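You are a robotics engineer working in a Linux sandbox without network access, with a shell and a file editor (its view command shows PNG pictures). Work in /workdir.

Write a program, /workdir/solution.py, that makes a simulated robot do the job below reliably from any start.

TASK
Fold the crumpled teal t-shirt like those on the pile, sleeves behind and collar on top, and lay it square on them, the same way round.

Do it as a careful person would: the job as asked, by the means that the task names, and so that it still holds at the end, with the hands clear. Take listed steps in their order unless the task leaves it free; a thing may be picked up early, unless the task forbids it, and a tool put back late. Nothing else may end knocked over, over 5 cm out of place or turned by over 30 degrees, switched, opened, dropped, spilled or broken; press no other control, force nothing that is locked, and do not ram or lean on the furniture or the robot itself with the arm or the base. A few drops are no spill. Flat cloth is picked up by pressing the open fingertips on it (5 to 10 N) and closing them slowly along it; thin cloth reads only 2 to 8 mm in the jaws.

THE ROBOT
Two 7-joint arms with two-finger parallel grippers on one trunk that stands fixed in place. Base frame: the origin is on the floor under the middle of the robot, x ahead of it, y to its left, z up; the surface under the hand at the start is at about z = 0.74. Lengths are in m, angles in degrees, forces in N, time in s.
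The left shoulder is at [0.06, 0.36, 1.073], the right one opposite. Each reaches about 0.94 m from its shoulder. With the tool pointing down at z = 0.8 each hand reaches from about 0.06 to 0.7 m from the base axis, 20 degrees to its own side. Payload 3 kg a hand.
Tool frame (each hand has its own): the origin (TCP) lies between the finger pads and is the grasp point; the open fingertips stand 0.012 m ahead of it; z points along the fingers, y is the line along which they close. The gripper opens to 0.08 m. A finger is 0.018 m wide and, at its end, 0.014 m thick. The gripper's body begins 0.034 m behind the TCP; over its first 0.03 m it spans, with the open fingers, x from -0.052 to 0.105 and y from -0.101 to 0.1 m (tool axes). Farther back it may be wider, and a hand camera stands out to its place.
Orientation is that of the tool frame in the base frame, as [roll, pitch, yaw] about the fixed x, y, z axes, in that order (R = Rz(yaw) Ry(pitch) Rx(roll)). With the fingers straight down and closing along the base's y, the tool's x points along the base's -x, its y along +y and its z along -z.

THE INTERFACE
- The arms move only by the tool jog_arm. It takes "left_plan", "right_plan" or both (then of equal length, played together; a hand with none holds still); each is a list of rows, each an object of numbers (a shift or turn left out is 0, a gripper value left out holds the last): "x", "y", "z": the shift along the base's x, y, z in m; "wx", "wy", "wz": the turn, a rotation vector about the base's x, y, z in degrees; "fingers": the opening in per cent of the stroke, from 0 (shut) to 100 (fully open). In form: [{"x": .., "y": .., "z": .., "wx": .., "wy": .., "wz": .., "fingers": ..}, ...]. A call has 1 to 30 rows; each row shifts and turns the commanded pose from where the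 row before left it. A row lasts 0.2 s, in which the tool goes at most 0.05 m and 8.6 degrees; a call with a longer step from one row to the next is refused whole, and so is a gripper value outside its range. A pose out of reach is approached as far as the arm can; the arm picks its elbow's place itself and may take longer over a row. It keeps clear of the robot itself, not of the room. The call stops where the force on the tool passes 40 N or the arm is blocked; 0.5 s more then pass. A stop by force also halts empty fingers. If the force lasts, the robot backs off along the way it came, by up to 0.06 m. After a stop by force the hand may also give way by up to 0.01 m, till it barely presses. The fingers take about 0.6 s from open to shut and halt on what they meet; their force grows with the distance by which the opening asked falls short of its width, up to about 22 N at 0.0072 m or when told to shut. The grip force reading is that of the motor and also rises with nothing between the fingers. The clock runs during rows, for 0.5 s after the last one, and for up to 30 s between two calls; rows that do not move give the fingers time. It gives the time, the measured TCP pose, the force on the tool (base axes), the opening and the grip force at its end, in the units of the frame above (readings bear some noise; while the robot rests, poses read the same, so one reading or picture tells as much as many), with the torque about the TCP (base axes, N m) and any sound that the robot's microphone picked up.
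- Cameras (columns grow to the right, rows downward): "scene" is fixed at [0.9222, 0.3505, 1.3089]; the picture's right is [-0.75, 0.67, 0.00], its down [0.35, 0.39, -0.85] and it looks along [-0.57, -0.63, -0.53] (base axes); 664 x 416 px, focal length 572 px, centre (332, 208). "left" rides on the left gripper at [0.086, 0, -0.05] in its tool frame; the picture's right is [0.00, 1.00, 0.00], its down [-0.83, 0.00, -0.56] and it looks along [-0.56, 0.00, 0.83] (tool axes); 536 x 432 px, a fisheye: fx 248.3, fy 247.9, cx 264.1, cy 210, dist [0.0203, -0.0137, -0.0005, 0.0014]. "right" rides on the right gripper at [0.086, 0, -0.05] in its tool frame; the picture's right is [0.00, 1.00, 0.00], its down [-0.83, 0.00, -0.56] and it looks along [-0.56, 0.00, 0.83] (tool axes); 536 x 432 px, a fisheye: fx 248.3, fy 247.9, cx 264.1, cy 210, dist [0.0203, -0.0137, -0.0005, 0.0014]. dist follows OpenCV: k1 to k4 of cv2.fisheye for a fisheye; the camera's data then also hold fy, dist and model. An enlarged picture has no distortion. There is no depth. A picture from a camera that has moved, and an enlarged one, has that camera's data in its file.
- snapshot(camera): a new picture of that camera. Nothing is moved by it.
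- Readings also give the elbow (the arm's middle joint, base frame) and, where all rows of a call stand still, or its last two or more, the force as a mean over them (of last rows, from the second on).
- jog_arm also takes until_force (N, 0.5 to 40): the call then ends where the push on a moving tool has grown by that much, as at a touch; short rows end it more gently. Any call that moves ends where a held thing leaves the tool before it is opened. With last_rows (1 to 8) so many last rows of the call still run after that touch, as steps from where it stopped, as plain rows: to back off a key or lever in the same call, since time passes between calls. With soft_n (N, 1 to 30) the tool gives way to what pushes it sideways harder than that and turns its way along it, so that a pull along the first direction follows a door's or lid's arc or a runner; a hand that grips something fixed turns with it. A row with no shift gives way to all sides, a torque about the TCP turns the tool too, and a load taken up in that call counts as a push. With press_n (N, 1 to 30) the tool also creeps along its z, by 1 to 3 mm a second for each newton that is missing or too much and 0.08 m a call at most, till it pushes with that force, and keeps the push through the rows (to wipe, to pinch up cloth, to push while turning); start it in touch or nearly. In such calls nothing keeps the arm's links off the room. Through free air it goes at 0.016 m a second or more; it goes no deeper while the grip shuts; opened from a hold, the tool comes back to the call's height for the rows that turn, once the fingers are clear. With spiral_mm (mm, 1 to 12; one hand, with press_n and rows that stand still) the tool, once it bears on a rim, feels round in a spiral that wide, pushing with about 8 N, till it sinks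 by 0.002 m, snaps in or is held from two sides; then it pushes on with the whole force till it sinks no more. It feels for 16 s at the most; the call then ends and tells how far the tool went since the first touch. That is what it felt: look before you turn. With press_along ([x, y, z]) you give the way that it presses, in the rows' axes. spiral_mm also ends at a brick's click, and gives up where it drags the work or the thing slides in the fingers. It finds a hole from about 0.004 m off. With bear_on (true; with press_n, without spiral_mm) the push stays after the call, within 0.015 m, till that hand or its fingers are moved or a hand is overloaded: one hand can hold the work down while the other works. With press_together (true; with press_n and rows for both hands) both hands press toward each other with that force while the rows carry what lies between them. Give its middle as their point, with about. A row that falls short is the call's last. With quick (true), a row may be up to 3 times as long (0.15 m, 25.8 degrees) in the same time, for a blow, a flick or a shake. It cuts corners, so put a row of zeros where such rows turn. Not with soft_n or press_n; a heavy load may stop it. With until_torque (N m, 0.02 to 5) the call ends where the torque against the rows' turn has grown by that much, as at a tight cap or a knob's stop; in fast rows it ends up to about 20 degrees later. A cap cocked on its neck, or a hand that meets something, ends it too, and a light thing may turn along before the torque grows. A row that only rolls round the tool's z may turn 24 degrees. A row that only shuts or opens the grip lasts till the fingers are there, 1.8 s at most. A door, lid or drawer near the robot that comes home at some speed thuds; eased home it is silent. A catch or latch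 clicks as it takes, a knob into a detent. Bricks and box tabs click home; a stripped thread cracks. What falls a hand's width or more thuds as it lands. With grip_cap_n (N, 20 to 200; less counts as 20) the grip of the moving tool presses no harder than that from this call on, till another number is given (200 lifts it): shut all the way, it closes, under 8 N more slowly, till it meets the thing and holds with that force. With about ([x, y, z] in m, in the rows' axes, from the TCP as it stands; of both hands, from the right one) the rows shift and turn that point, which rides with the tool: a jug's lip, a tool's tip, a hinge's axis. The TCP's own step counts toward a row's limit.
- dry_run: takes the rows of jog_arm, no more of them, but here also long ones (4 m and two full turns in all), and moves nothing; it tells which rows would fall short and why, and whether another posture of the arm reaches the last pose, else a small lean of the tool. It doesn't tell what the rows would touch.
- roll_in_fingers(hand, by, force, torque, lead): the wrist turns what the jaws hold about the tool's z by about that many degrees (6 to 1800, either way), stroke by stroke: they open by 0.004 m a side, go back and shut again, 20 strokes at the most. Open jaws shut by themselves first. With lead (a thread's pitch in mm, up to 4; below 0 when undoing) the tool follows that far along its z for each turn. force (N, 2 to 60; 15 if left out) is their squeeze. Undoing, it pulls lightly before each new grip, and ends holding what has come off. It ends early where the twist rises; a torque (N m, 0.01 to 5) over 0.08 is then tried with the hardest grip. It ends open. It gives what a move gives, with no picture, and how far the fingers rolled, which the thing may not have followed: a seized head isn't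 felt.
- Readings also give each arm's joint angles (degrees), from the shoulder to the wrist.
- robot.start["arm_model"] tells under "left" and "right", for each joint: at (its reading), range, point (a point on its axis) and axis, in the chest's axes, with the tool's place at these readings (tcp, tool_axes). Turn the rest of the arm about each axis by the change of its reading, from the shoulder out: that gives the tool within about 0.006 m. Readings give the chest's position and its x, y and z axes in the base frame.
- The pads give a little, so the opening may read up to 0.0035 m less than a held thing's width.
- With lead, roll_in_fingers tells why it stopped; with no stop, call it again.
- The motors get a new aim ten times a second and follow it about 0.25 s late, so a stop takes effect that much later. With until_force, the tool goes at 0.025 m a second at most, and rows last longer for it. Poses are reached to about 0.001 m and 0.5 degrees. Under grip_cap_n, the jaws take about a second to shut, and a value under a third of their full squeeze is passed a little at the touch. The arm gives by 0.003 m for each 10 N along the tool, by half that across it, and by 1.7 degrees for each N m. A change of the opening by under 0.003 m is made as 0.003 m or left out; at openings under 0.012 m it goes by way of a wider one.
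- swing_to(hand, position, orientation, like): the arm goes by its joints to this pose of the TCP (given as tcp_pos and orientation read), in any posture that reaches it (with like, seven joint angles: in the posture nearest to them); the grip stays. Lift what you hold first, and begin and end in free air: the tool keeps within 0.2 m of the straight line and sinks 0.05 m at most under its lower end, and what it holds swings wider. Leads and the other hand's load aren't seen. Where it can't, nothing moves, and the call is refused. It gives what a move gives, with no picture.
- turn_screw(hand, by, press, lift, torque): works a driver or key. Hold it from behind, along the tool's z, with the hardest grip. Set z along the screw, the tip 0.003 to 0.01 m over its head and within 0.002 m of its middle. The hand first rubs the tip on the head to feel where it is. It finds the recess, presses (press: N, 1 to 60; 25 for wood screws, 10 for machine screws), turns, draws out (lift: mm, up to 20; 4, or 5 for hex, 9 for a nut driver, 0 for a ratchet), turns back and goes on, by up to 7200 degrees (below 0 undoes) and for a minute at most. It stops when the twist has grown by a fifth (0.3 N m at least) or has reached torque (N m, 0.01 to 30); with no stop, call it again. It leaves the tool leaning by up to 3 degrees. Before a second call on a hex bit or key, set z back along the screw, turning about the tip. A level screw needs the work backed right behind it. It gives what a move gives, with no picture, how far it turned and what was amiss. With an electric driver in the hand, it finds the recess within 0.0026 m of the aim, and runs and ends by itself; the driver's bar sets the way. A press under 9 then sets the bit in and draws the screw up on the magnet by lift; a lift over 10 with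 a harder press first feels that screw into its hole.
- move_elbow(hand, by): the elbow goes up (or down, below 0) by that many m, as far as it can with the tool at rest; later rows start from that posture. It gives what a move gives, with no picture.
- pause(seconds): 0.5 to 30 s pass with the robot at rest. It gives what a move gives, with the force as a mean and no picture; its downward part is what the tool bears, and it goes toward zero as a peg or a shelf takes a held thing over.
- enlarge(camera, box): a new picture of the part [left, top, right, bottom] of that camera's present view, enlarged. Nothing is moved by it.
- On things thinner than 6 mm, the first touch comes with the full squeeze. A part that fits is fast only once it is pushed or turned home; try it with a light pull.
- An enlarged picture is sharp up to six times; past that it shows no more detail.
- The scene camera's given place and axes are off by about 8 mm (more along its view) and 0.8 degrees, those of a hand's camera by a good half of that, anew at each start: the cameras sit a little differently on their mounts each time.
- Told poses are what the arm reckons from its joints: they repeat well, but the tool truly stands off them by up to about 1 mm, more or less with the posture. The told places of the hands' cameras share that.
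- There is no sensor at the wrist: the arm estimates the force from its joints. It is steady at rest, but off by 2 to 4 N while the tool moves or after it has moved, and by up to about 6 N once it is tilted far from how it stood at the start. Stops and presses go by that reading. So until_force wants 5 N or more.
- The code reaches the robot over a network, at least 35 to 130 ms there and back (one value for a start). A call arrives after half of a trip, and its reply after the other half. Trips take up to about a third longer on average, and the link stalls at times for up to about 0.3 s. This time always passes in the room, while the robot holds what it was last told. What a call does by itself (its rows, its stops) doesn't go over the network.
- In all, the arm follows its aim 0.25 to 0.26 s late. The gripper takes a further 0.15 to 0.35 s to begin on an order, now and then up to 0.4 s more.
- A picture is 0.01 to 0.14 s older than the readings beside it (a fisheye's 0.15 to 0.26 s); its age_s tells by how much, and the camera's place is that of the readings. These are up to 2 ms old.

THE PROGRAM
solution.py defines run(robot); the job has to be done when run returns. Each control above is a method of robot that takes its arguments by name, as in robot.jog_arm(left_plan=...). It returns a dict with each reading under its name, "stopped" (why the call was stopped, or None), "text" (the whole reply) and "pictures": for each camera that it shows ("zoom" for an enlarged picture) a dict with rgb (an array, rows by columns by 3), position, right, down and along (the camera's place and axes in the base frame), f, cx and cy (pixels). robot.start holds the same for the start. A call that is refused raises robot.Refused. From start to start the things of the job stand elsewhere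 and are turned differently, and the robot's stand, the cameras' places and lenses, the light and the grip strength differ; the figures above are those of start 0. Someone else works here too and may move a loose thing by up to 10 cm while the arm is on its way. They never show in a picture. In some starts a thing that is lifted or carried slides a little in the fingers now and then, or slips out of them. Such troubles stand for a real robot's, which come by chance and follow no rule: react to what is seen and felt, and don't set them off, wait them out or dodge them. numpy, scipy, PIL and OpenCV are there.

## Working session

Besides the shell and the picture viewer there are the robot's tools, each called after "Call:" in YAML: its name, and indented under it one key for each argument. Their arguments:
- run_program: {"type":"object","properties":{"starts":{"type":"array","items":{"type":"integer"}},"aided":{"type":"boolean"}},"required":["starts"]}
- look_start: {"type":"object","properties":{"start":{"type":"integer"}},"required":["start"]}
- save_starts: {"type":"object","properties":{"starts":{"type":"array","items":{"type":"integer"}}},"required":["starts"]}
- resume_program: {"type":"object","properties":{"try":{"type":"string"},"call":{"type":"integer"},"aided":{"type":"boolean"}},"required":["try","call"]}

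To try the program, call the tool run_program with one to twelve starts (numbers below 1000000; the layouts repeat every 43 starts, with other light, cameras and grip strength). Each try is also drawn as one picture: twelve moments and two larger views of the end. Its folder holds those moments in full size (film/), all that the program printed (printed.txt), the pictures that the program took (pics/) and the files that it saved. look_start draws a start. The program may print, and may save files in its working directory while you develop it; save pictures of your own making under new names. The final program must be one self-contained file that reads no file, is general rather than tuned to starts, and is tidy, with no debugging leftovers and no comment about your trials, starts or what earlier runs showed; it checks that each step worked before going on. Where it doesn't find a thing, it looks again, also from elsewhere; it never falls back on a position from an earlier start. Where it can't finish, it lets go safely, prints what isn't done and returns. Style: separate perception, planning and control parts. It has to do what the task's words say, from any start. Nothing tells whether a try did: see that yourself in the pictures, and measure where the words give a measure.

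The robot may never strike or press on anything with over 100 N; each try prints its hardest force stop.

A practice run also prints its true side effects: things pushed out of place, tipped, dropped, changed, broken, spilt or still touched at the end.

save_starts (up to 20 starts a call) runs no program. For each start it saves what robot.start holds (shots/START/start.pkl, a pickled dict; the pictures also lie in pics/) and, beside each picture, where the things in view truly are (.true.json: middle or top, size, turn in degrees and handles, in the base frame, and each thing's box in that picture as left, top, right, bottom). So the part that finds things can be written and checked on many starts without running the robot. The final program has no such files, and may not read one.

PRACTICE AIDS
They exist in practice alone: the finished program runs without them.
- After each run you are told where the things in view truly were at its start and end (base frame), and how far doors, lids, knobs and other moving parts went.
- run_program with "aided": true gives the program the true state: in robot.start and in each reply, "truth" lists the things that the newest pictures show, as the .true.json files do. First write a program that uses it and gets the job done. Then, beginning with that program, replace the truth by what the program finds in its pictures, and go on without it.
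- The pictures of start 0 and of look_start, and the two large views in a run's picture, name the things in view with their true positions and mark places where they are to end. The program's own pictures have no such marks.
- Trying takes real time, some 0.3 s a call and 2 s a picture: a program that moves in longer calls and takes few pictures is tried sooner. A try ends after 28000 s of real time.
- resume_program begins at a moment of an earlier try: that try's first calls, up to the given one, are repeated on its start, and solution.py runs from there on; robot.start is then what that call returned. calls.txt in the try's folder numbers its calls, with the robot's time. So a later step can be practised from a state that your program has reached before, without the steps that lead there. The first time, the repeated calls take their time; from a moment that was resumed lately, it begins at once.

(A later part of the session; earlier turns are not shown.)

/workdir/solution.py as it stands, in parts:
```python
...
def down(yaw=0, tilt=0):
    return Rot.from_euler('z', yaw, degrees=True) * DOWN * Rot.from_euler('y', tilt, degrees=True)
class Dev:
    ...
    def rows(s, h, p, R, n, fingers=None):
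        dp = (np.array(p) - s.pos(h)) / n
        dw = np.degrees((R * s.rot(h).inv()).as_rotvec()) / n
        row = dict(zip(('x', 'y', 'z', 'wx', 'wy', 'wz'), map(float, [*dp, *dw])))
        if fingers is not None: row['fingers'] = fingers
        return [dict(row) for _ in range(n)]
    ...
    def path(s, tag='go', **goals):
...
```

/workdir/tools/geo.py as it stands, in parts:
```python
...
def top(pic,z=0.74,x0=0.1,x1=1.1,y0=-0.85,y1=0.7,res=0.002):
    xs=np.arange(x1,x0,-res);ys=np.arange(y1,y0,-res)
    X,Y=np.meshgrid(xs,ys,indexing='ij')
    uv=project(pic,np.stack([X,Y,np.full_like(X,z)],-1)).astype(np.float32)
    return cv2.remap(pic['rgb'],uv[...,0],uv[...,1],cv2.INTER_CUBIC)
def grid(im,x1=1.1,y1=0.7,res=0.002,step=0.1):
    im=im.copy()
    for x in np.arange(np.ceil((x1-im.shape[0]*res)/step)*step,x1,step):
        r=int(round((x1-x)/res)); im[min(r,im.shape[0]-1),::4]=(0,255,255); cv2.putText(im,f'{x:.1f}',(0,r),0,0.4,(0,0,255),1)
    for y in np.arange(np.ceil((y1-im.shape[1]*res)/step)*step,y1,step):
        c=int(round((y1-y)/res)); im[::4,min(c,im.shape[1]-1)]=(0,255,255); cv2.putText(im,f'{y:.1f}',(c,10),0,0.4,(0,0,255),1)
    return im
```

Call:
resume_program:
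  try: "runs/017_start1"
  call: 107
  aided: true

```text
start 1: the program ran to its end; ended at 205 s after 28 calls; force stops 0; side effects: ts pile was pushed out of place; picture: runs/022_start1/film.png
truly, at the start (base frame, m): teal t-shirt middle [0.52, -0.208, 0.766], its own corners (two of the hem, then the upper outer ends) [[0.454, -0.302, 0.742], [0.462, -0.128, 0.747], [0.515, -0.166, 0.741], [0.51, -0.253, 0.741]], the middle of its top edge [0.543, -0.141, 0.751], 22% lying open; folded teal t-shirt middle [0.5, -0.497, 0.771], turned -89.0 degrees; folded teal t-shirt middle [0.51, -0.493, 0.75], turned -91.0 degrees
truly, at the end (base frame, m): teal t-shirt middle [0.594, 0.059, 0.75], its own corners (two of the hem, then the upper outer ends) [[0.388, 0.014, 0.75], [0.381, 0.102, 0.756], [0.676, 0.063, 0.756], [0.648, 0.03, 0.76]], the middle of its top edge [0.744, 0.078, 0.742], 50% lying open; folded teal t-shirt middle [0.499, -0.136, 0.771], turned -88.0 degrees; folded teal t-shirt middle [0.51, -0.139, 0.75], turned -89.0 degrees; cell tester middle [0.491, 0.687, 0.772], turned -76.0 degrees; grease pot middle [0.423, 0.687, 0.763], turned -83.0 degrees; shaft oiler middle [0.355, 0.688, 0.781], turned -97.0 degrees; receiver battery middle [0.559, 0.687, 0.768], turned -104.0 degrees; spares case middle [0.627, 0.688, 0.763], turned -90.0 degrees
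[-38.6, 11.0, 14.5, 141.4, -6.1, 28.2, 71.2] [0.181, -0.43, 1.3679]
[wall] t=184.3 wall=5 stop=stopped in row 22 (right hand): the force on the tool changed by as much as was asked; the commanded pose now lies on the row's line, as far along as the tool got l:[0.4499, 0.4201, 1.0003] w=0.0242 g=0.0 F=[0.4, 0.2, 0.1] r:[0.499, -0.6472, 0.8604] w=0.08 g=0.0 F=[-0.9, 1.4, -0.9]
[x] t=185.3 wall=6 stop=None l:[0.4499, 0.4201, 1.0002] w=0.0242 g=0.0 F=[1.0, 1.5, 0.1] r:[0.5059, -0.6123, 0.86] w=0.08 g=0.1 F=[-0.2, -0.5, -2.2]
[x] t=187.3 wall=7 stop=None l:[0.4497, 0.4202, 1.0004] w=0.0242 g=0.2 F=[0.6, 0.1, -1.3] r:[0.5053, -0.6122, 0.7567] w=0.08 g=0.0 F=[-0.4, -0.4, -0.8]
[push] t=189.8 wall=10 stop=None l:[0.4499, 0.4201, 1.0003] w=0.0242 g=0.0 F=[0.7, 1.0, 1.3] r:[0.5041, -0.5502, 0.7572] w=0.08 g=0.0 F=[-1.3, -0.9, -1.7]
   pile [0.509, -0.449, 0.75] -89.0 0
   pile [0.497, -0.447, 0.771] -87.0 0
[push] t=192.1 wall=12 stop=None l:[0.4498, 0.4201, 1.0003] w=0.0242 g=0.1 F=[-0.5, 0.4, 0.4] r:[0.5052, -0.4506, 0.7573] w=0.08 g=0.1 F=[-0.1, -1.7, -1.7]
   pile [0.51, -0.35, 0.75] -89.0 0
   pile [0.497, -0.348, 0.771] -87.0 0
[push] t=194.3 wall=14 stop=None l:[0.4499, 0.4201, 1.0003] w=0.0242 g=0.1 F=[0.1, 0.6, 0.5] r:[0.5049, -0.3497, 0.7569] w=0.08 g=0.1 F=[-0.4, -0.6, -2.3]
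   pile [0.51, -0.249, 0.75] -89.0 0
   pile [0.498, -0.247, 0.771] -88.0 0
[push] t=195.9 wall=17 stop=None l:[0.4498, 0.4202, 1.0003] w=0.0242 g=0.0 F=[-0.3, 0.8, 0.2] r:[0.5043, -0.3005, 0.7575] w=0.08 g=0.1 F=[0.6, -0.8, -1.0]
   pile [0.51, -0.2, 0.75] -89.0 0
   pile [0.498, -0.197, 0.771] -88.0 0
[push] t=197.4 wall=19 stop=None l:[0.4498, 0.4203, 1.0003] w=0.0242 g=0.1 F=[0.1, 0.9, 0.6] r:[0.5051, -0.2697, 0.7566] w=0.08 g=0.0 F=[0.5, 0.2, -1.2]
   pile [0.51, -0.169, 0.75] -89.0 0
   pile [0.498, -0.166, 0.771] -88.0 0
[push] t=198.5 wall=21 stop=None l:[0.4498, 0.4201, 1.0003] w=0.0242 g=0.2 F=[1.3, 0.6, -0.3] r:[0.5055, -0.2396, 0.7573] w=0.08 g=0.1 F=[-1.2, -2.2, -0.4]
   pile [0.51, -0.139, 0.75] -89.0 0
   pile [0.499, -0.136, 0.771] -88.0 0
```

```bash
cd /workdir; for r in 016 017; do echo "== $r"; sed -n '/^def run/,$p' runs/${r}_start1/solution.py; done; python3 - <<'E'
import sys,pickle,glob,cv2,numpy as np,os
sys.path.insert(0,'tools')
from geo import *
a=pickle.load(open(glob.glob('runs/016_start1/*z.pkl')[-1],'rb'))
print([t for t in a['truth'] if t['name']=='teal t-shirt'])
x1,y1=0.85,0.35
im=top(a,0.745,x1-0.55,x1,y1-0.6,y1,0.001)[:550,:600,::-1]
im=grid(np.clip(im*1.3,0,255).astype(np.uint8),x1,y1,0.001,0.05)
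b=pickle.load(open('runs/022_start1/e_rightz.pkl','rb'))
x1,y1=0.72,0.08
im2=top(b,0.782,x1-0.44,x1,y1-0.44,y1,0.0008)[:550,:550,::-1]
cv2.imwrite('view/a.png',np.hstack([im,np.clip(im2*1.4,0,255).astype(np.uint8)]))
E
```

```text
== 016
def run(robot):
    d = Dev(robot)
    d.go(left=([0.715, 0.185, 0.87], down(-90), 32), right=([0.712, -0.05, 0.87], down(90), 32))
    d.pinch(left=([0.715, 0.185], -90, 32), right=([0.712, -0.05], 90, 32))
    d.go(left=([0.55, 0.185, 1.0], down(-90)), right=([0.55, -0.05, 1.0], down(90)), step=0.045)
    d.go(left=([0.5, 0.19, 1.27], down(-90)), right=([0.5, -0.06, 1.27], down(90))); d.truth()
    shake(d, 'z', 0.14, 2)
    shake(d, 'x', 0.14, 2)
    d.snap('scene', 'a')
    d.go(left=([0.32, 0.19, 1.12],), right=([0.32, -0.06, 1.12],), step=0.045)
    d.go(left=([0.74, 0.19, 0.762],), right=([0.74, -0.06, 0.762],), step=0.045); d.truth()
    d.jog(left_plan=[dict(fingers=25)], right_plan=[dict(fingers=25)])
    d.go(left=([0.74, 0.19, 0.85],), right=([0.74, -0.06, 0.85],))
    d.go(left=([0.45, 0.35, 1.05], down()), right=([0.58, -0.03, 1.05], down(), 100)); d.truth()
    d.survey('right', [0.52, 0.06], 'b')
== 017
def run(robot):
    d = Dev(robot)
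    d.go(right=([0.4, 0.0, 0.95], down()), left=([0.65, 0.3, 0.95], down()))
    fold(d, left=([0.695, 0.25], [0.695, 0.055], 0), right=([0.395, 0.205], [0.395, 0.105], 0))
    d.go(left=([0.45, 0.38, 1.0], down()), right=([0.42, -0.05, 1.0], down()))
    d.survey('right', [0.54, 0.06], 'a')
    d.go(left=([0.38, 0.15, 0.95], down()), right=([0.66, -0.15, 0.95], down()))
    fold(d, right=([0.68, -0.11], [0.68, 0.045], 0), left=([0.403, -0.088], [0.403, 0.018], 0))
    d.go(left=([0.42, 0.2, 1.0], down()), right=([0.66, -0.1, 1.0], down()))
    d.go(left=([0.45, 0.38, 1.0], down()))
    d.survey('right', [0.54, 0.06], 'b')
[{'name': 'teal t-shirt', 'centre': [0.597, 0.066, 0.747], 'corners': [[0.385, 0.215, 0.743], [0.396, -0.102, 0.743], [0.728, -0.091, 0.748], [0.733, 0.244, 0.744]], 'top_z': 0.769, 'own_corners': [[0.396, -0.092, 0.742], [0.382, 0.195, 0.749], [0.678, 0.245, 0.741], [0.65, -0.13, 0.746]], 'lies_open': 0.82, 'neck': [0.743, 0.077, 0.742]}]
```

View /workdir/view/a.png

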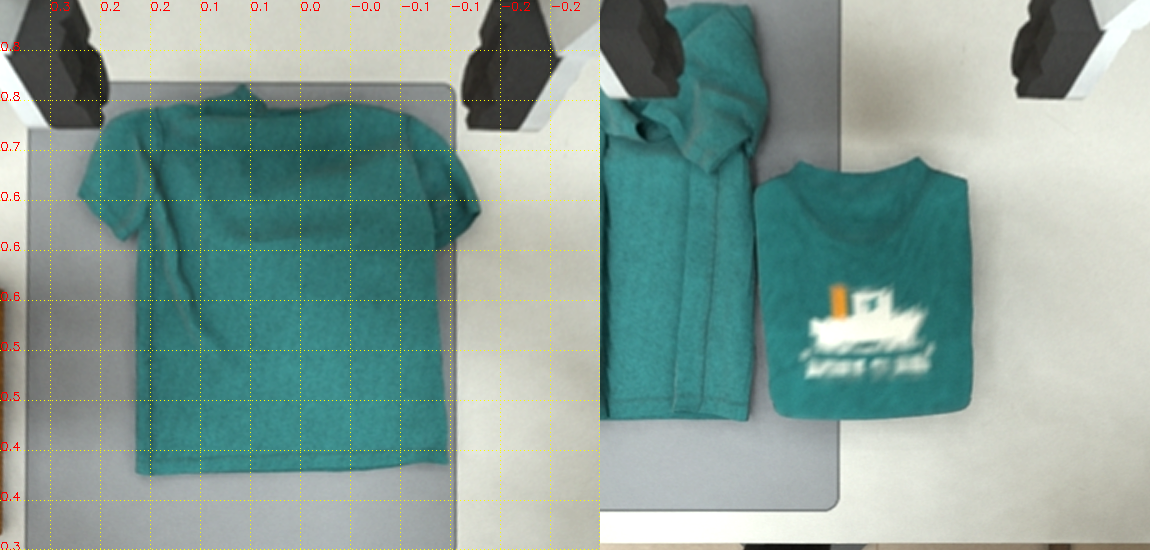

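```bash
cd /workdir; for r in 015_start2 005_start1 006_start1 007_start1; do echo "== $r"; sed -n '/^def run/,$p' runs/${r}/solution.py; ls runs/$r/*.pkl | xargs -n1 basename | tr '\n' ' '; done;  sed -n '/^def shake/,/^def run/p' runs/016_start1/solution.py; sed -n '/^def fold/,/^def run/p' runs/017_start1/solution.py
```

```text
== 015_start2
def run(robot):
    d = Dev(robot); t = d.truth()
    print('clock', time.time())
    H = np.array(t['own_corners'][0]); c = np.array(t['centre'])
    tip = np.array(t['corners'][1])
    u = (tip - c)[:2]; u /= np.linalg.norm(u)
    d.go(left=([0.45, 0.3, 1.05], down()))
    R = down(0, 20)
    d.go(right=(np.array([tip[0] - 0.04, tip[1] + 0.02, 0.93]) - R.apply([0.086, 0, -0.05]), R, 100))
    d.zoom('right', [164, 110, 364, 310], 'a')
    p = tip[:2] - 0.008 * u
    yaw = np.degrees(np.arctan2(u[1], u[0])) + 90
    print('tip', tip, 'H', H, yaw)
    d.go(right=([p[0], p[1], 0.86], down(yaw), 35))
    d.pinch(right=(p, yaw, 35))
    d.go(right=([0.5, -0.15, 1.0],), step=0.045)
    d.go(right=([0.48, -0.15, 1.36], down(0)), left=([0.45, 0.25, 1.1], Rot.from_euler('x', -55, degrees=True) * down(-90)))
    t = d.truth()
    print('dist', np.linalg.norm(np.array(t['own_corners'] + [t['neck']]) - d.pos('right'), axis=1).round(3))
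    d.zoom('left', [130, 130, 400, 400], 'b')
    d.log('end'); print('clock', time.time())
a_rightz.pkl b_leftz.pkl == 005_start1
def run(robot):
    d = Dev(robot)
    print(robot.start.get('truth'))
    r = d.go(left=([0.45, 0.25, 1.05], down()), right=([0.56, -0.497, 0.97], down()))
    print(r['text']); print(r.keys(), r['pictures'].keys())
    d.snap('right', 'pile'); d.zoom('right', [130, 0, 400, 220], 'pile')
    d.log('snaps')
    d.go(right=([0.58, -0.208, 0.97], down()))
    d.snap('right', 'heap'); d.zoom('right', [130, 0, 400, 220], 'heap')
    print(robot.dry_run(right_plan=[dict(x=0.1), dict(x=0.1), dict(x=0.1), dict(z=0.4), dict(z=0.3)]))
    d.go(right=([0.52, -0.208, 0.85], down()))
    d.go(right=([0.52, -0.208, 0.775], down()), step=0.02)
    d.jog(right_plan=[dict(fingers=0)]); d.log('shut'); print(d.last['text'])
    d.go(right=([0.52, -0.208, 0.95], down()))
    d.go(right=([0.52, -0.15, 1.3], down()))
    d.snap('scene'); d.snap('left'); d.snap('right')
    d.log('end')
4_scene.pkl 5_left.pkl 6_right.pkl heap_right.pkl heap_rightz.pkl pile_right.pkl pile_rightz.pkl == 006_start1
def run(robot):
    d = Dev(robot)
    d.go(right=([0.457, -0.30, 0.87], down(), 50))
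    d.pinch(right=([0.457, -0.30], 0, 50))
    d.snap('right', 'a')
    d.go(right=([0.46, -0.25, 1.0],), step=0.04); d.truth()
    d.go(right=([0.48, -0.15, 1.42],), left=([0.45, 0.3, 1.1], Rot.from_euler('x', -55, degrees=True) * down(-90))); d.truth()
    d.snap('scene', 'b'); d.snap('left', 'b'); d.snap('right', 'b')
    d.log('end')
a_right.pkl b_left.pkl b_right.pkl b_scene.pkl == 007_start1
def run(robot):
    d = Dev(robot)
    d.go(left=([0.45, 0.45, 1.05], down()))
    d.go(right=([0.5, 0.15, 1.24],)); d.truth()
    d.go(right=([0.5, 0.12, 1.12],), step=0.03); d.truth()
    d.go(right=([0.5, -0.28, 0.78],), step=0.03); d.truth()
    d.go(left=([0.58, 0.05, 1.05], down()))
    d.snap('scene', 'b'); d.snap('left', 'b')
    d.log('end')
b_left.pkl b_scene.pkl def shake(d, axis, a, n):
    rows = [{axis: a / 2}] + [{axis: -a}, {axis: a}] * n + [{axis: -a / 2}]
    d.jog(left_plan=rows, right_plan=rows, quick=True); d.log('shake'); d.truth()
def run(robot):
def fold(d, op=30, z1=0.768, **g):
    d.go(**{h: ([v[0][0], v[0][1], 0.86], down(v[2]), op) for h, v in g.items()})
    d.pinch(**{h: (v[0], v[2], op) for h, v in g.items()})
    d.path(**{h: arc(v[0], v[1], 0.42 * np.hypot(*np.subtract(v[0], v[1])), z1, 12) for h, v in g.items()})
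    d.jog(**{h + '_plan': [dict(fingers=30)] for h in g})
    d.go(**{h: (d.pos(h) + [0, 0, 0.1],) for h in g})
def run(robot):
```

```bash
cd /workdir; python3 - <<'E'
import pickle,numpy as np
s=pickle.load(open('shots/1/start.pkl','rb'))
for h in ('left','right'):
    m=s['arm_model'][h]
    print(h,{k:v for k,v in m.items() if k!='joints'})
    for j in m.get('joints',[]): print('  ',j)
print({k:(v if k!='rgb' else v.shape) for k,v in s['pictures']['right'].items()})
z=pickle.load(open('runs/022_start1/e_rightz.pkl','rb'))
print({k:(v if k!='rgb' else v.shape) for k,v in z.items() if k!='truth'})
print(s['right_tcp_pos'],s['right_orientation'])
T=[]
for i in range(43):
    s=pickle.load(open(f'shots/{i}/start.pkl','rb')); T.append(s['left_tcp_pos']+s['right_tcp_pos']+s['left_orientation']+s['right_orientation'])
T=np.array(T);print(T.min(0),T.max(0))
E
```

```text
left {'at': [28.08, 13.98, 6.48, 104.79, -1.78, 61.41, 35.15], 'range': [[-164.0, 164.0], [-99.0, 99.0], [-164.0, 164.0], [6.0, 174.0], [-164.0, 164.0], [-33.0, 179.0], [-209.0, 119.0]], 'point': [[0.06, 0.36, 0.0], [0.06, 0.36, 0.0], [0.1273, 0.3241, 0.3066], [0.1932, 0.2784, 0.2868], [0.5022, 0.0634, 0.175], [0.5022, 0.0634, 0.175], [0.574, 0.0127, 0.0678]], 'axis': [[0.0, 0.0, -1.0], [0.4707, 0.8823, 0.0], [-0.2131, 0.1137, -0.9704], [0.5643, 0.8252, -0.0272], [-0.7168, 0.506, 0.4798], [0.5767, 0.817, 0.0], [0.0012, -0.0008, 1.0]], 'slides': [False, False, False, False, False, False, False], 'tcp': [0.5738, 0.0128, -0.0322], 'tool_axes': [[-1.0, 0.0012, 0.0012], [0.0012, 1.0, 0.0008], [-0.0012, 0.0008, -1.0]]}
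right {'at': [-11.59, -19.2, 0.91, 141.27, 0.34, 58.03, -10.95], 'range': [[-164.0, 164.0], [-99.0, 99.0], [-164.0, 164.0], [6.0, 174.0], [-164.0, 164.0], [-33.0, 179.0], [-209.0, 119.0]], 'point': [[0.06, -0.36, 0.0], [0.06, -0.36, 0.0], [-0.0418, -0.3391, 0.2984], [0.0348, -0.3535, 0.3256], [0.3974, -0.4229, 0.1916], [0.3974, -0.4229, 0.1916], [0.4836, -0.4396, 0.0844]], 'axis': [[0.0, 0.0, 1.0], [0.201, 0.9796, 0.0], [-0.3221, 0.0661, 0.9444], [0.1863, 0.9825, -0.0052], [0.832, -0.1606, -0.531], [0.1893, 0.9819, -0.0002], [-0.0018, 0.0001, -1.0]], 'slides': [False, False, False, False, False, False, False], 'tcp': [0.4834, -0.4396, -0.0156], 'tool_axes': [[-1.0, -0.0006, 0.0018], [-0.0006, 1.0, 0.0001], [-0.0018, 0.0001, -1.0]]}
{'position': array([ 0.3974, -0.4401,  1.107 ]), 'right': array([-8.e-04,  1.e+00, -8.e-04]), 'down': array([0.8273, 0.0011, 0.5618]), 'along': array([ 5.618e-01, -2.000e-04, -8.273e-01]), 'f': 248.3, 'cx': 264.1, 'cy': 210.0, 'fy': 247.9, 'dist': array([ 0.0203, -0.0137, -0.0005,  0.0014]), 'model': 'fisheye', 'age_s': 0.239, 'rgb': (432, 536, 3)}
{'position': array([ 0.4703, -0.1199,  1.0902]), 'right': array([ 0.001 ,  1.    , -0.0062]), 'down': array([9.698e-01, 5.000e-04, 2.439e-01]), 'along': array([ 0.2439, -0.0062, -0.9698]), 'f': 216.1, 'cx': 265.5, 'cy': 366.8, 'age_s': 0.228, 'rgb': (536, 536, 3)}
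[0.4835, -0.4396, 1.0575] [180.0, -0.1, 180.0]
[ 4.0580e-01 -9.0000e-02  9.9750e-01  3.6380e-01 -5.5530e-01  1.0031e+00
 -1.8000e+02 -1.0000e-01 -1.8000e+02 -1.8000e+02 -1.0000e-01 -1.8000e+02] [ 6.9310e-01  1.5800e-01  1.1031e+00  5.9310e-01 -2.8600e-01  1.1026e+00
  1.8000e+02  1.0000e-01  1.8000e+02  1.8000e+02  1.0000e-01  1.8000e+02]
```

```bash
mkdir -p /workdir/p && cd /workdir && cat > p/a_head.py <<'E'
"""Fold a crumpled t-shirt like those on the pile and lay it on them."""
import pickle, time  #DBG

import cv2
import numpy as np
from scipy import ndimage, optimize
from scipy.spatial.transform import Rotation

HANDS = ("left", "right")
SIDE = {"left": 1, "right": -1}
TABLE_Z = 0.74
TIP = 0.012                # the fingertips stand this far ahead of the TCP
TOUCH_Z = TABLE_Z + TIP + 0.002


class Trouble(Exception):
    """A step did not work out."""


def unit(v):
    v = np.asarray(v, float)
    return v / max(np.linalg.norm(v), 1e-9)


def heading(v):
    return float(np.degrees(np.arctan2(v[1], v[0])))


def direction(degrees):
    return np.array([np.cos(np.radians(degrees)), np.sin(np.radians(degrees))])


def wrap(degrees):
    return (degrees + 180.0) % 360.0 - 180.0

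E
cat > p/b_perc.py <<'E'

# ---------------------------------------------------------------- perception

CELL = 0.002
ORIGIN = np.array([0.1, -0.9])
SHAPE = (500, 750)
GRID = ORIGIN + CELL * np.stack(np.indices(SHAPE), -1)


def project(picture, points):
    """Pixels at which a fisheye picture shows points of the base frame."""
    d = points - picture["position"]
    x, y, z = d @ picture["right"], d @ picture["down"], d @ picture["along"]
    r = np.hypot(x, y) + 1e-12
    t = np.arctan2(r, z)
    t = t * np.polyval([*picture["dist"][::-1], 1.0], t * t)
    return np.stack([picture["cx"] + picture["f"] * t * x / r,
                     picture["cy"] + picture["fy"] * t * y / r], -1)


def top_view(picture, z):
    """The picture redrawn on GRID, as if all that it shows lay at height z."""
    uv = project(picture, np.dstack([GRID, np.full(SHAPE, z)])).astype(np.float32)
    return cv2.remap(picture["rgb"], uv[..., 0], uv[..., 1], cv2.INTER_LINEAR)


def disc(radius):
    n = 2 * int(round(radius / CELL)) + 1
    return cv2.getStructuringElement(cv2.MORPH_ELLIPSE, (n, n))


def teal_mask(view):
    r, g, b = cv2.GaussianBlur(view.astype(np.float32), (0, 0), 0.7).transpose(2, 0, 1)
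    mask = (g - r > 0.22 * g + 2) & (b - r > 0.15 * b) & (b < 1.35 * g)
    return cv2.morphologyEx(mask.astype(np.uint8), cv2.MORPH_OPEN, disc(0.002)) > 0


def blobs(mask, least=0.008):
    """Filled connected parts of a mask, largest first."""
    labels, count = ndimage.label(ndimage.binary_fill_holes(mask))
    parts = [labels == k for k in 1 + np.flatnonzero(np.bincount(labels.ravel())[1:] * CELL ** 2 > least)]
    return sorted(parts, key=np.sum, reverse=True)


def outline(mask):
    contours, _ = cv2.findContours(mask.astype(np.uint8), cv2.RETR_EXTERNAL, cv2.CHAIN_APPROX_NONE)
    return ORIGIN + CELL * max(contours, key=len)[:, 0, ::-1]


def tip_at(mask, point, radius=0.03):
    """The outward direction of the silhouette at a point of its outline, and how sharp it is there."""
    near = GRID[mask]
    near = near[np.linalg.norm(near - point, axis=1) < radius]
    return unit(point - near.mean(0)), 1 - len(near) * CELL ** 2 / (0.5 * np.pi * radius ** 2)


def farthest(mask, towards):
    rim = outline(mask)
    reach = rim @ unit(towards)
    lead = rim[reach > reach.max() - 0.003]
    lead = lead[np.linalg.norm(lead - rim[reach.argmax()], axis=1) < 0.02]
    return lead[np.linalg.norm(lead - lead.mean(0), axis=1).argmin()]

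E
cat > p/c_plan.py <<'E'

# ------------------------------------------------------------------ planning
# A pose is [x, y, z, yaw, lean x, lean y]: the fingers point down, turned by
# yaw, and then lean by so many degrees towards the base's x and y.

SHOULDER = {hand: np.array([0.06, 0.36 * SIDE[hand], 1.073]) for hand in HANDS}
ARM_SPAN, WRIST_OFFSET, HAND_LENGTH = 0.708, 0.088, 0.207
FINGERS_DOWN = Rotation.from_euler("y", 180, degrees=True)


def rotation(pose):
    lean = Rotation.from_rotvec([pose[5], -pose[4], 0], degrees=True)
    return lean * Rotation.from_euler("z", pose[3], degrees=True) * FINGERS_DOWN


def pose_of(hand, position, orientation):
    turn = Rotation.from_euler("xyz", orientation, degrees=True)
    fingers = turn.apply([0, 0, 1])
    lean = unit(fingers[:2]) * np.degrees(np.arccos(np.clip(-fingers[2], -1, 1)))
    upright = Rotation.from_rotvec([-lean[1], lean[0], 0], degrees=True) * turn
    middle = -45.0 * SIDE[hand]
    yaw = middle + wrap(heading(upright.apply([0, 1, 0])) - 90 - middle)
    return np.array([*position, yaw, *lean])


def in_reach(hand, pose):
    fingers = rotation(pose).apply([0, 0, 1])
    arm = pose[:3] - HAND_LENGTH * fingers - SHOULDER[hand]
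    along = arm @ fingers
    across = np.linalg.norm(arm - along * fingers)
    return np.hypot(along, across - WRIST_OFFSET) < ARM_SPAN


def reach_for(hand, point, yaw, level=False):
    """The most upright pose that reaches a point; with level, both fingertips stay equally high."""
    away = unit((np.asarray(point) - SHOULDER[hand])[:2])
    if level and abs(away @ direction(yaw)) > 0.5:
        away = direction(yaw) * np.sign(away @ direction(yaw))
    for lean in range(0, 50, 2):
        pose = np.array([*point, yaw, *(lean * away)], float)
        if in_reach(hand, pose):
            break
    return pose


def yaw_margin(hand, point, yaw):
    """Degrees left to the wrist's stop."""
    middle = heading(np.asarray(point)[:2] - SHOULDER[hand][:2]) - 45 * SIDE[hand]
    return min(164 - abs(yaw - middle), 175 - abs(yaw + 45 * SIDE[hand]))


def look_pose(point, height, yaw=175):
    """Pose of the right hand with its camera over a point and looking nearly straight down."""
    pose = np.array([0, 0, 0, yaw, *(-20 * direction(yaw))], float)
    camera = np.array([*(point + 0.02 * direction(yaw)), TABLE_Z + height])
    pose[:3] = camera - rotation(pose).apply([0.086, 0, -0.05])
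    while not in_reach("right", pose):
        pose[:2] -= 0.01 * unit((pose[:3] - SHOULDER["right"])[:2])
    return pose

E
cat > p/d_ctrl.py <<'E'

# ------------------------------------------------------------------- control

ROW_KEYS = ("x", "y", "z", "wx", "wy", "wz")


class Arms:
    """Moves the two arms along poses and keeps their newest readings."""

    def __init__(self, robot):
        self.robot = robot
        self.state = robot.start

    def pose(self, hand):
        return pose_of(hand, self.state[hand + "_tcp_pos"], self.state[hand + "_orientation"])

    def width(self, hand):
        return self.state[hand + "_grip_width"]

    def jog(self, plans, **options):
        self.state = self.robot.jog_arm(**{hand + "_plan": rows for hand, rows in plans.items()}, **options)
        log(self, options)  #DBG
        if self.state["stopped"] and "until_force" not in options:
            raise Trouble(self.state["stopped"])

    def follow(self, paths, step=0.045, opening=None, **options):
        """Takes each hand through its list of poses, the lists played together."""
        here = {hand: self.pose(hand) for hand in paths}
        plans = {hand: [] for hand in paths}
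        for goals in zip(*paths.values()):
            moves = {hand: goal - here[hand] for hand, goal in zip(paths, goals)}
            count = max(int(np.ceil(max(np.linalg.norm(m[:3]) / step, np.linalg.norm(m[3:]) / 8.3, 1)))
                        for m in moves.values())
            for hand, move in moves.items():
                for _ in range(count):
                    after = here[hand] + move / count
                    turn = (rotation(after) * rotation(here[hand]).inv()).as_rotvec(degrees=True)
                    row = dict(zip(ROW_KEYS, map(float, [*move[:3] / count, *turn])))
                    plans[hand].append(row if opening is None else dict(row, fingers=opening / 0.0008))
                    here[hand] = after
        for first in range(0, len(plans[hand]), 30):
            self.jog({hand: rows[first:first + 30] for hand, rows in plans.items()}, **options)
            if self.state["stopped"]:
                break

    def go(self, goals, **options):
        self.follow({hand: [pose] for hand, pose in goals.items()}, **options)

    def shift(self, hands, by, **options):
        goals = {hand: self.pose(hand) for hand in hands}
        self.go({hand: reach_for(hand, pose[:3] + by, pose[3]) if not in_reach(hand, pose + [*by, 0, 0, 0])
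                 else pose + [*by, 0, 0, 0] for hand, pose in goals.items()}, **options)

    def park(self, *hands):
        self.go({hand: np.array([0.36, 0.06 + 0.36 * SIDE[hand], 1.1, -45 * SIDE[hand], 0, 0]) for hand in hands},
                opening=0.08)

    def pinch(self, grips, opening=0.028, hover=0.88):
        """Presses the open fingertips on the cloth at {hand: (point, yaw)} and closes them."""
        for hand in sorted(grips, reverse=True):
            point, yaw = grips[hand]
            self.go({hand: reach_for(hand, [*point, hover], yaw, level=True)}, opening=opening)
        for z, step in ((TOUCH_Z + 0.035, 0.045), (TOUCH_Z + 0.007, 0.015)):
            self.go({hand: reach_for(hand, [*point, z], yaw, level=True) for hand, (point, yaw) in grips.items()},
                    step=step)
        self.jog({hand: [{}] * 4 + [{"fingers": 0}] for hand in grips}, press_n=7)
        print('  pinch', {h: (self.pose(h)[:3].round(3).tolist(), self.width(h)) for h in grips})  #DBG

    def check_hold(self, hands):
        for hand in hands:
            if self.width(hand) < 0.0008:
                raise Trouble(f"the {hand} hand holds no cloth")

    def release(self, hands, opening=0.022):
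        self.jog({hand: [{"fingers": opening / 0.0008}] for hand in hands})
        self.shift(hands, [0, 0, 0.11])

    def shake(self, hands, axis, stroke=0.14, times=2):
        steps = [stroke / 2] + [-stroke, stroke] * times + [-stroke / 2]
        self.jog({hand: [{axis: s} for s in steps] for hand in hands}, quick=True)

    def picture(self, name=None):
        reply = self.robot.snapshot(camera="right")
        keep(name, reply, 'right')  #DBG
        return reply["pictures"]["right"]

E
cat > p/z_dbg.py <<'E'
T0 = time.time(); COUNT = [0]  #DBG
def log(arms, options):  #DBG
    l = arms.state  #DBG
    open('log.txt', 'a').write(f"t={l['time']} wall={time.time()-T0:.0f} {options} stop={l['stopped']} " + ' '.join(f"{h[0]}:{arms.pose(h).round(3).tolist()} w={l[h+'_grip_width']} g={l[h+'_finger_force']} F={l[h+'_wrist_force']}" for h in HANDS) + (' TEXT ' + l['text'][:300].replace('\n', ' | ') if 'short' in l['text'] else '') + '\n')  #DBG
def keep(name, reply, cam):  #DBG
    COUNT[0] += 1  #DBG
    pickle.dump(dict(reply['pictures'][cam], truth=reply.get('truth')), open(f'{name or COUNT[0]}.pkl', 'wb'))  #DBG
def side_shot(arms, name):  #DBG
    keep(name, arms.robot.snapshot(camera='scene'), 'scene')  #DBG
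def truth(arms):  #DBG
    for t in arms.state.get('truth') or []:  #DBG
        if t['name'] == 'teal t-shirt': return t  #DBG
E
cat > exp.py <<'E'
def shirt_mask(arms, pile, centre, name, height=0.45):
    arms.park('left')
    arms.go({'right': look_pose(np.array(centre), height)}, opening=0.08)
    view = top_view(arms.picture(name), TABLE_Z + 0.005)
    return blobs(teal_mask(view) & (GRID[..., 1] > pile[1] + 0.098))[0]
def choose_yaw(hand, p, u, final):
    turn = wrap(final - heading(u))
    opts = [heading(u) + 90 + 180 * k for k in range(-3, 3)]
    y = max(opts, key=lambda y: min(yaw_margin(hand, p, y), yaw_margin(hand, [0.5, 0.15 * SIDE[hand]], y + turn)))
    return y, y + turn
def grip(mask, hand, p, final, inset=0.01):
    u, _ = tip_at(mask, p)
    y0, y1 = choose_yaw(hand, p, u, final)
    return (p - inset * u, y0), y1
def two(arms, mask, pts, finals, xc, yc, drop, sense, x_end, name, shake=True, span=None):
    G = {h: grip(mask, h, pts[h], finals[h]) for h in HANDS}
    arms.pinch({h: g[0] for h, g in G.items()})
    d = np.linalg.norm(G['left'][0][0] - G['right'][0][0]) - 0.02
    if span: d = min(d, span)
    def at(x, z): return {h: reach_for(h, [x, yc + SIDE[h] * d / 2, z], G[h][1]) for h in HANDS}
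    arms.shift(HANDS, [0, 0, 0.08])
    arms.go(at(xc, TABLE_Z + drop + 0.08)); arms.check_hold(HANDS)
    d0 = d; d = min(d + 0.2, 0.5)
    arms.go(at(xc, TABLE_Z + drop + 0.08), step=0.01, until_force=6)
    d = np.linalg.norm(arms.pose('left')[:3] - arms.pose('right')[:3])
    print('  span', name, round(d0, 3), round(d, 3), [arms.state[h + '_wrist_force'] for h in HANDS], [arms.width(h) for h in HANDS])
    d -= 0.02
    arms.go(at(xc, TABLE_Z + drop + 0.1))
    if shake:
        arms.shake(HANDS, 'z'); arms.shake(HANDS, 'x')
    side_shot(arms, 's' + name)
    x0 = x_end - sense * (drop + 0.04)
    arms.go(at(x0, TABLE_Z + drop + 0.02))
    arms.go(at(x_end, TOUCH_Z + 0.008))
    arms.release(HANDS)
def run(robot):
    arms = Arms(robot)
    arms.park('left')
    for k, (y, yaw, h) in enumerate([(-0.25, -45, 0.42), (-0.2, 45, 0.45), (-0.3, 135, 0.36), (-0.22, 180, 0.45)]):
        arms.go({'right': look_pose(np.array([0.55, y]), h, yaw)}, opening=0.08)
        pic = arms.picture(f'c{k}')
    T = pickle.load(open('c3.pkl', 'rb'))['truth']
    pile = np.array([t['centre'] for t in T if t['name'].startswith('folded')][0][:2])
    edge = round((pile[0] - 0.004) / 0.05) * 0.05 - 0.24
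    c = [t['centre'] for t in T if t['name'] == 'teal t-shirt'][0][:2]
    mask = shirt_mask(arms, pile + [0, 0.02], c, 'a', 0.35)
    rim = outline(mask); mid = GRID[mask].mean(0)
    p = max(rim[::3], key=lambda q: tip_at(mask, q)[1] * (q[1] < mid[1]))
    g, y1 = grip(mask, 'right', p, 90, 0.008)
    arms.pinch({'right': g})
    x = edge + 0.14; ye = pile[1] + 0.63
    arms.shift(['right'], [0, 0.03, 0.2])
    arms.go({'right': reach_for('right', [x, ye - 0.4, 1.28], y1)}); arms.check_hold(['right'])
    arms.go({'right': reach_for('right', [x, ye - 0.5, 1.22], y1)})
    arms.go({'right': reach_for('right', [x, ye, 0.765], y1)})
    arms.release(['right'])
    mask = shirt_mask(arms, pile, [x, ye - 0.22], 'b')
    pts = {'left': farthest(mask, [0, 1]), 'right': farthest(mask, [0, -1])}
    yc = np.clip(pile[1] + 0.46, -0.15, 0.0)
    two(arms, mask, pts, {'left': 90, 'right': -90}, edge + 0.15, yc, 0.27, -1, edge + 0.06, 'c', shake=False)
    mask = shirt_mask(arms, pile, [edge + 0.2, yc], 'c')
    pts = {'left': farthest(mask, [1, 0.4]), 'right': farthest(mask, [0, -1])}
    two(arms, mask, pts, {'left': 90, 'right': -90}, edge + 0.1, yc, 0.32, 1, edge + 0.35, 'd')
    mask = shirt_mask(arms, pile, [edge + 0.2, yc], 'd')
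    pts = {'left': farthest(mask, [-1, 0.7]), 'right': farthest(mask, [-1, -0.7])}
    two(arms, mask, pts, {'left': 135, 'right': -135}, edge + 0.2, 0, 0.38, -1, edge + 0.035, 'e')
    mask = shirt_mask(arms, pile, [edge + 0.2, 0], 'e')
E
cat > build.sh <<'E'
cat p/a_head.py p/b_perc.py p/c_plan.py p/d_ctrl.py p/z_dbg.py exp.py > solution.py && python3 -m py_compile solution.py
E
sh build.sh; python3 - <<'E'
import sys; sys.path.insert(0,'/workdir')
from solution import *
for h in HANDS:
  for p in ([0,0,0,30,10,-20],[0,0,0,-100,0,0],[0,0,0,120,-20,3]):
    e=rotation(np.array(p,float)).as_euler('xyz',degrees=True); print(pose_of(h,[0,0,0],e).round(1), rotation(np.array(p,float)).apply([0,0,1]).round(2))
print(rotation(np.zeros(6)).as_matrix().round(2), look_pose(np.array([0.68,0]),0.45), look_pose(np.array([0.55,-0.25]),0.42,-45))
E
```

```text
[  0.   0.   0.  30.  10. -20.] [ 0.17 -0.34 -0.92]
[   0.    0.    0. -100.    0.   -0.] [-0. -0. -1.]
[  0.   0.   0. 120. -20.   3.] [-0.34  0.05 -0.94]
[  0.   0.   0.  30.  10. -20.] [ 0.17 -0.34 -0.92]
[   0.    0.    0. -100.    0.   -0.] [-0. -0. -1.]
[  0.   0.   0. 120. -20.   3.] [-0.34  0.05 -0.94]
[[-1.  0.  0.]
 [ 0.  1.  0.]
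 [-0.  0. -1.]] [ 5.96605993e-01  7.29603019e-03  1.11360164e+00  1.75000000e+02
  1.99238940e+01 -1.74311485e+00] [  0.60919372  -0.30919372   1.08360164 -45.         -14.14213562
  14.14213562]
```

Call:
run_program:
  starts: [2,10,13,27,34,20]
  aided: true

```text
start 2: the program crashed; ended at 81 s after 47 calls; force stops 1, the hardest at 40 N; side effects: ts tee is still touched; picture: runs/023_start2/film.png
truly, at the start (base frame, m): teal t-shirt middle [0.484, -0.093, 0.766], its own corners (two of the hem, then the upper outer ends) [[0.429, -0.194, 0.742], [0.418, -0.02, 0.747], [0.475, -0.052, 0.741], [0.479, -0.139, 0.741]], the middle of its top edge [0.5, -0.024, 0.751], 22% lying open; folded teal t-shirt middle [0.5, -0.397, 0.771], turned -89.0 degrees; folded teal t-shirt middle [0.51, -0.393, 0.75], turned -91.0 degrees
truly, at the end (base frame, m): teal t-shirt middle [0.417, 0.009, 0.746], its own corners (two of the hem, then the upper outer ends) [[0.338, 0.246, 0.75], [0.529, 0.042, 0.754], [0.316, -0.229, 0.748], [0.589, 0.137, 0.748]], the middle of its top edge [0.515, -0.109, 0.742], 62% lying open; folded teal t-shirt middle [0.51, -0.393, 0.75], turned -91.0 degrees; folded teal t-shirt middle [0.5, -0.397, 0.771], turned -89.0 degrees
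  pinch {'right': ([0.451, -0.218, 0.758], 0.0021)}
  pinch {'left': ([0.434, 0.232, 0.756], 0.0021), 'right': ([0.362, -0.227, 0.754], 0.0018)}
  span c 0.444 0.499 [[-0.4, -2.0, 0.3], [2.5, 2.2, -1.3]] [0.0021, 0.0018]
Traceback (most recent call last):
  File "solution.py", line 319, in run
    two(arms, mask, pts, {'left': 90, 'right': -90}, edge + 0.1, yc, 0.32, 1, edge + 0.35, 'd')
    ~~~^^^^^^^^^^^^^^^^^^^^^^^^^^^^^^^^^^^^^^^^^^^^^^^^^^^^^^^^^^^^^^^^^^^^^^^^^^^^^^^^^^^^^^^^
  File "solution.py", line 273, in two
    arms.pinch({h: g[0] for h, g in G.items()})
    ~~~~~~~~~~^^^^^^^^^^^^^^^^^^^^^^^^^^^^^^^^^
  File "solution.py", line 224, in pinch
    self.jog({hand: [{}] * 4 + [{"fingers": 0}] for hand in grips}, press_n=7)
    ~~~~~~~~^^^^^^^^^^^^^^^^^^^^^^^^^^^^^^^^^^^^^^^^^^^^^^^^^^^^^^^^^^^^^^^^^^
  File "solution.py", line 182, in jog
    raise Trouble(self.state["stopped"])
<run_path>.Trouble: stopped in row 5 (left hand): the force on the tool passed its limit at 40 N (the readings are from after the stop); the commanded pose is now the measured one

start 10: the program crashed; ended at 14 s after 9 calls; force stops 0; side effects: none; picture: runs/023_start10/film.png
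truly, at the start (base frame, m): teal t-shirt middle [0.608, -0.297, 0.766], its own corners (two of the hem, then the upper outer ends) [[0.576, -0.407, 0.742], [0.528, -0.239, 0.747], [0.59, -0.259, 0.741], [0.612, -0.343, 0.741]], the middle of its top edge [0.608, -0.226, 0.751], 22% lying open; folded teal t-shirt middle [0.55, -0.597, 0.771], turned -89.0 degrees; folded teal t-shirt middle [0.56, -0.593, 0.75], turned -91.0 degrees
truly, at the end (base frame, m): teal t-shirt middle [0.608, -0.297, 0.766], its own corners (two of the hem, then the upper outer ends) [[0.576, -0.407, 0.742], [0.528, -0.239, 0.747], [0.59, -0.259, 0.741], [0.612, -0.343, 0.741]], the middle of its top edge [0.608, -0.226, 0.751], 22% lying open; shaft oiler middle [0.405, 0.588, 0.781], turned -97.0 degrees; grease pot middle [0.473, 0.588, 0.763], turned -83.0 degrees; cell tester middle [0.541, 0.588, 0.772], turned -76.0 degrees; receiver battery middle [0.609, 0.588, 0.768], turned -104.0 degrees
Traceback (most recent call last):
  File "solution.py", line 299, in run
    pile = np.array([t['centre'] for t in T if t['name'].startswith('folded')][0][:2])
                    ~~~~~~~~~~~~~~~~~~~~~~~~~~~~~~~~~~~~~~~~~~~~~~~~~~~~~~~~~~^^^
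IndexError: list index out of range

start 13: the program crashed; ended at 12 s after 9 calls; force stops 0; side effects: none; picture: runs/023_start13/film.png
truly, at the start (base frame, m): teal t-shirt middle [0.732, -0.153, 0.766], its own corners (two of the hem, then the upper outer ends) [[0.666, -0.246, 0.742], [0.676, -0.072, 0.747], [0.728, -0.11, 0.741], [0.721, -0.197, 0.741]], the middle of its top edge [0.756, -0.086, 0.751], 22% lying open; folded teal t-shirt middle [0.7, -0.447, 0.771], turned -89.0 degrees; folded teal t-shirt middle [0.71, -0.443, 0.75], turned -91.0 degrees
truly, at the end (base frame, m): teal t-shirt middle [0.732, -0.153, 0.766], its own corners (two of the hem, then the upper outer ends) [[0.666, -0.246, 0.742], [0.676, -0.072, 0.747], [0.728, -0.11, 0.741], [0.721, -0.197, 0.741]], the middle of its top edge [0.756, -0.086, 0.751], 22% lying open
Traceback (most recent call last):
  File "solution.py", line 299, in run
    pile = np.array([t['centre'] for t in T if t['name'].startswith('folded')][0][:2])
                    ~~~~~~~~~~~~~~~~~~~~~~~~~~~~~~~~~~~~~~~~~~~~~~~~~~~~~~~~~~^^^
IndexError: list index out of range

start 27: the program crashed; ended at 13 s after 9 calls; force stops 0; side effects: none; picture: runs/023_start27/film.png
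truly, at the start (base frame, m): teal t-shirt middle [0.443, -0.282, 0.766], its own corners (two of the hem, then the upper outer ends) [[0.389, -0.383, 0.742], [0.377, -0.209, 0.747], [0.433, -0.241, 0.741], [0.438, -0.328, 0.741]], the middle of its top edge [0.458, -0.213, 0.751], 22% lying open; folded teal t-shirt middle [0.45, -0.547, 0.771], turned -89.0 degrees; folded teal t-shirt middle [0.46, -0.543, 0.75], turned -91.0 degrees
truly, at the end (base frame, m): teal t-shirt middle [0.443, -0.282, 0.766], its own corners (two of the hem, then the upper outer ends) [[0.389, -0.383, 0.742], [0.377, -0.209, 0.747], [0.433, -0.241, 0.741], [0.438, -0.328, 0.741]], the middle of its top edge [0.458, -0.213, 0.751], 22% lying open; shaft oiler middle [0.305, 0.638, 0.781], turned -97.0 degrees; grease pot middle [0.373, 0.638, 0.763], turned -83.0 degrees; cell tester middle [0.441, 0.638, 0.772], turned -76.0 degrees; receiver battery middle [0.509, 0.638, 0.768], turned -104.0 degrees
Traceback (most recent call last):
  File "solution.py", line 299, in run
    pile = np.array([t['centre'] for t in T if t['name'].startswith('folded')][0][:2])
                    ~~~~~~~~~~~~~~~~~~~~~~~~~~~~~~~~~~~~~~~~~~~~~~~~~~~~~~~~~~^^^
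IndexError: list index out of range

start 34: the program crashed; ended at 13 s after 9 calls; force stops 0; side effects: none; picture: runs/023_start34/film.png
truly, at the start (base frame, m): teal t-shirt middle [0.765, -0.264, 0.766], its own corners (two of the hem, then the upper outer ends) [[0.68, -0.341, 0.742], [0.725, -0.173, 0.747], [0.769, -0.221, 0.741], [0.745, -0.305, 0.741]], the middle of its top edge [0.802, -0.203, 0.751], 22% lying open; folded teal t-shirt middle [0.7, -0.547, 0.771], turned -89.0 degrees; folded teal t-shirt middle [0.71, -0.543, 0.75], turned -91.0 degrees
truly, at the end (base frame, m): teal t-shirt middle [0.765, -0.264, 0.766], its own corners (two of the hem, then the upper outer ends) [[0.68, -0.341, 0.742], [0.725, -0.173, 0.747], [0.769, -0.221, 0.741], [0.745, -0.305, 0.741]], the middle of its top edge [0.802, -0.203, 0.751], 22% lying open; shaft oiler middle [0.555, 0.638, 0.781], turned -97.0 degrees
Traceback (most recent call last):
  File "solution.py", line 299, in run
    pile = np.array([t['centre'] for t in T if t['name'].startswith('folded')][0][:2])
                    ~~~~~~~~~~~~~~~~~~~~~~~~~~~~~~~~~~~~~~~~~~~~~~~~~~~~~~~~~~^^^
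IndexError: list index out of range

start 20: the program crashed; ended at 12 s after 9 calls; force stops 0; side effects: none; picture: runs/023_start20/film.png
truly, at the start (base frame, m): teal t-shirt middle [0.626, -0.167, 0.766], its own corners (two of the hem, then the upper outer ends) [[0.591, -0.276, 0.742], [0.548, -0.107, 0.747], [0.609, -0.129, 0.741], [0.629, -0.213, 0.741]], the middle of its top edge [0.629, -0.096, 0.751], 22% lying open; folded teal t-shirt middle [0.6, -0.497, 0.771], turned -89.0 degrees; folded teal t-shirt middle [0.61, -0.493, 0.75], turned -91.0 degrees
truly, at the end (base frame, m): teal t-shirt middle [0.626, -0.167, 0.766], its own corners (two of the hem, then the upper outer ends) [[0.591, -0.276, 0.742], [0.548, -0.107, 0.747], [0.609, -0.129, 0.741], [0.629, -0.213, 0.741]], the middle of its top edge [0.629, -0.096, 0.751], 22% lying open; shaft oiler middle [0.455, 0.688, 0.781], turned -97.0 degrees
Traceback (most recent call last):
  File "solution.py", line 299, in run
    pile = np.array([t['centre'] for t in T if t['name'].startswith('folded')][0][:2])
                    ~~~~~~~~~~~~~~~~~~~~~~~~~~~~~~~~~~~~~~~~~~~~~~~~~~~~~~~~~~^^^
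IndexError: list index out of range
```

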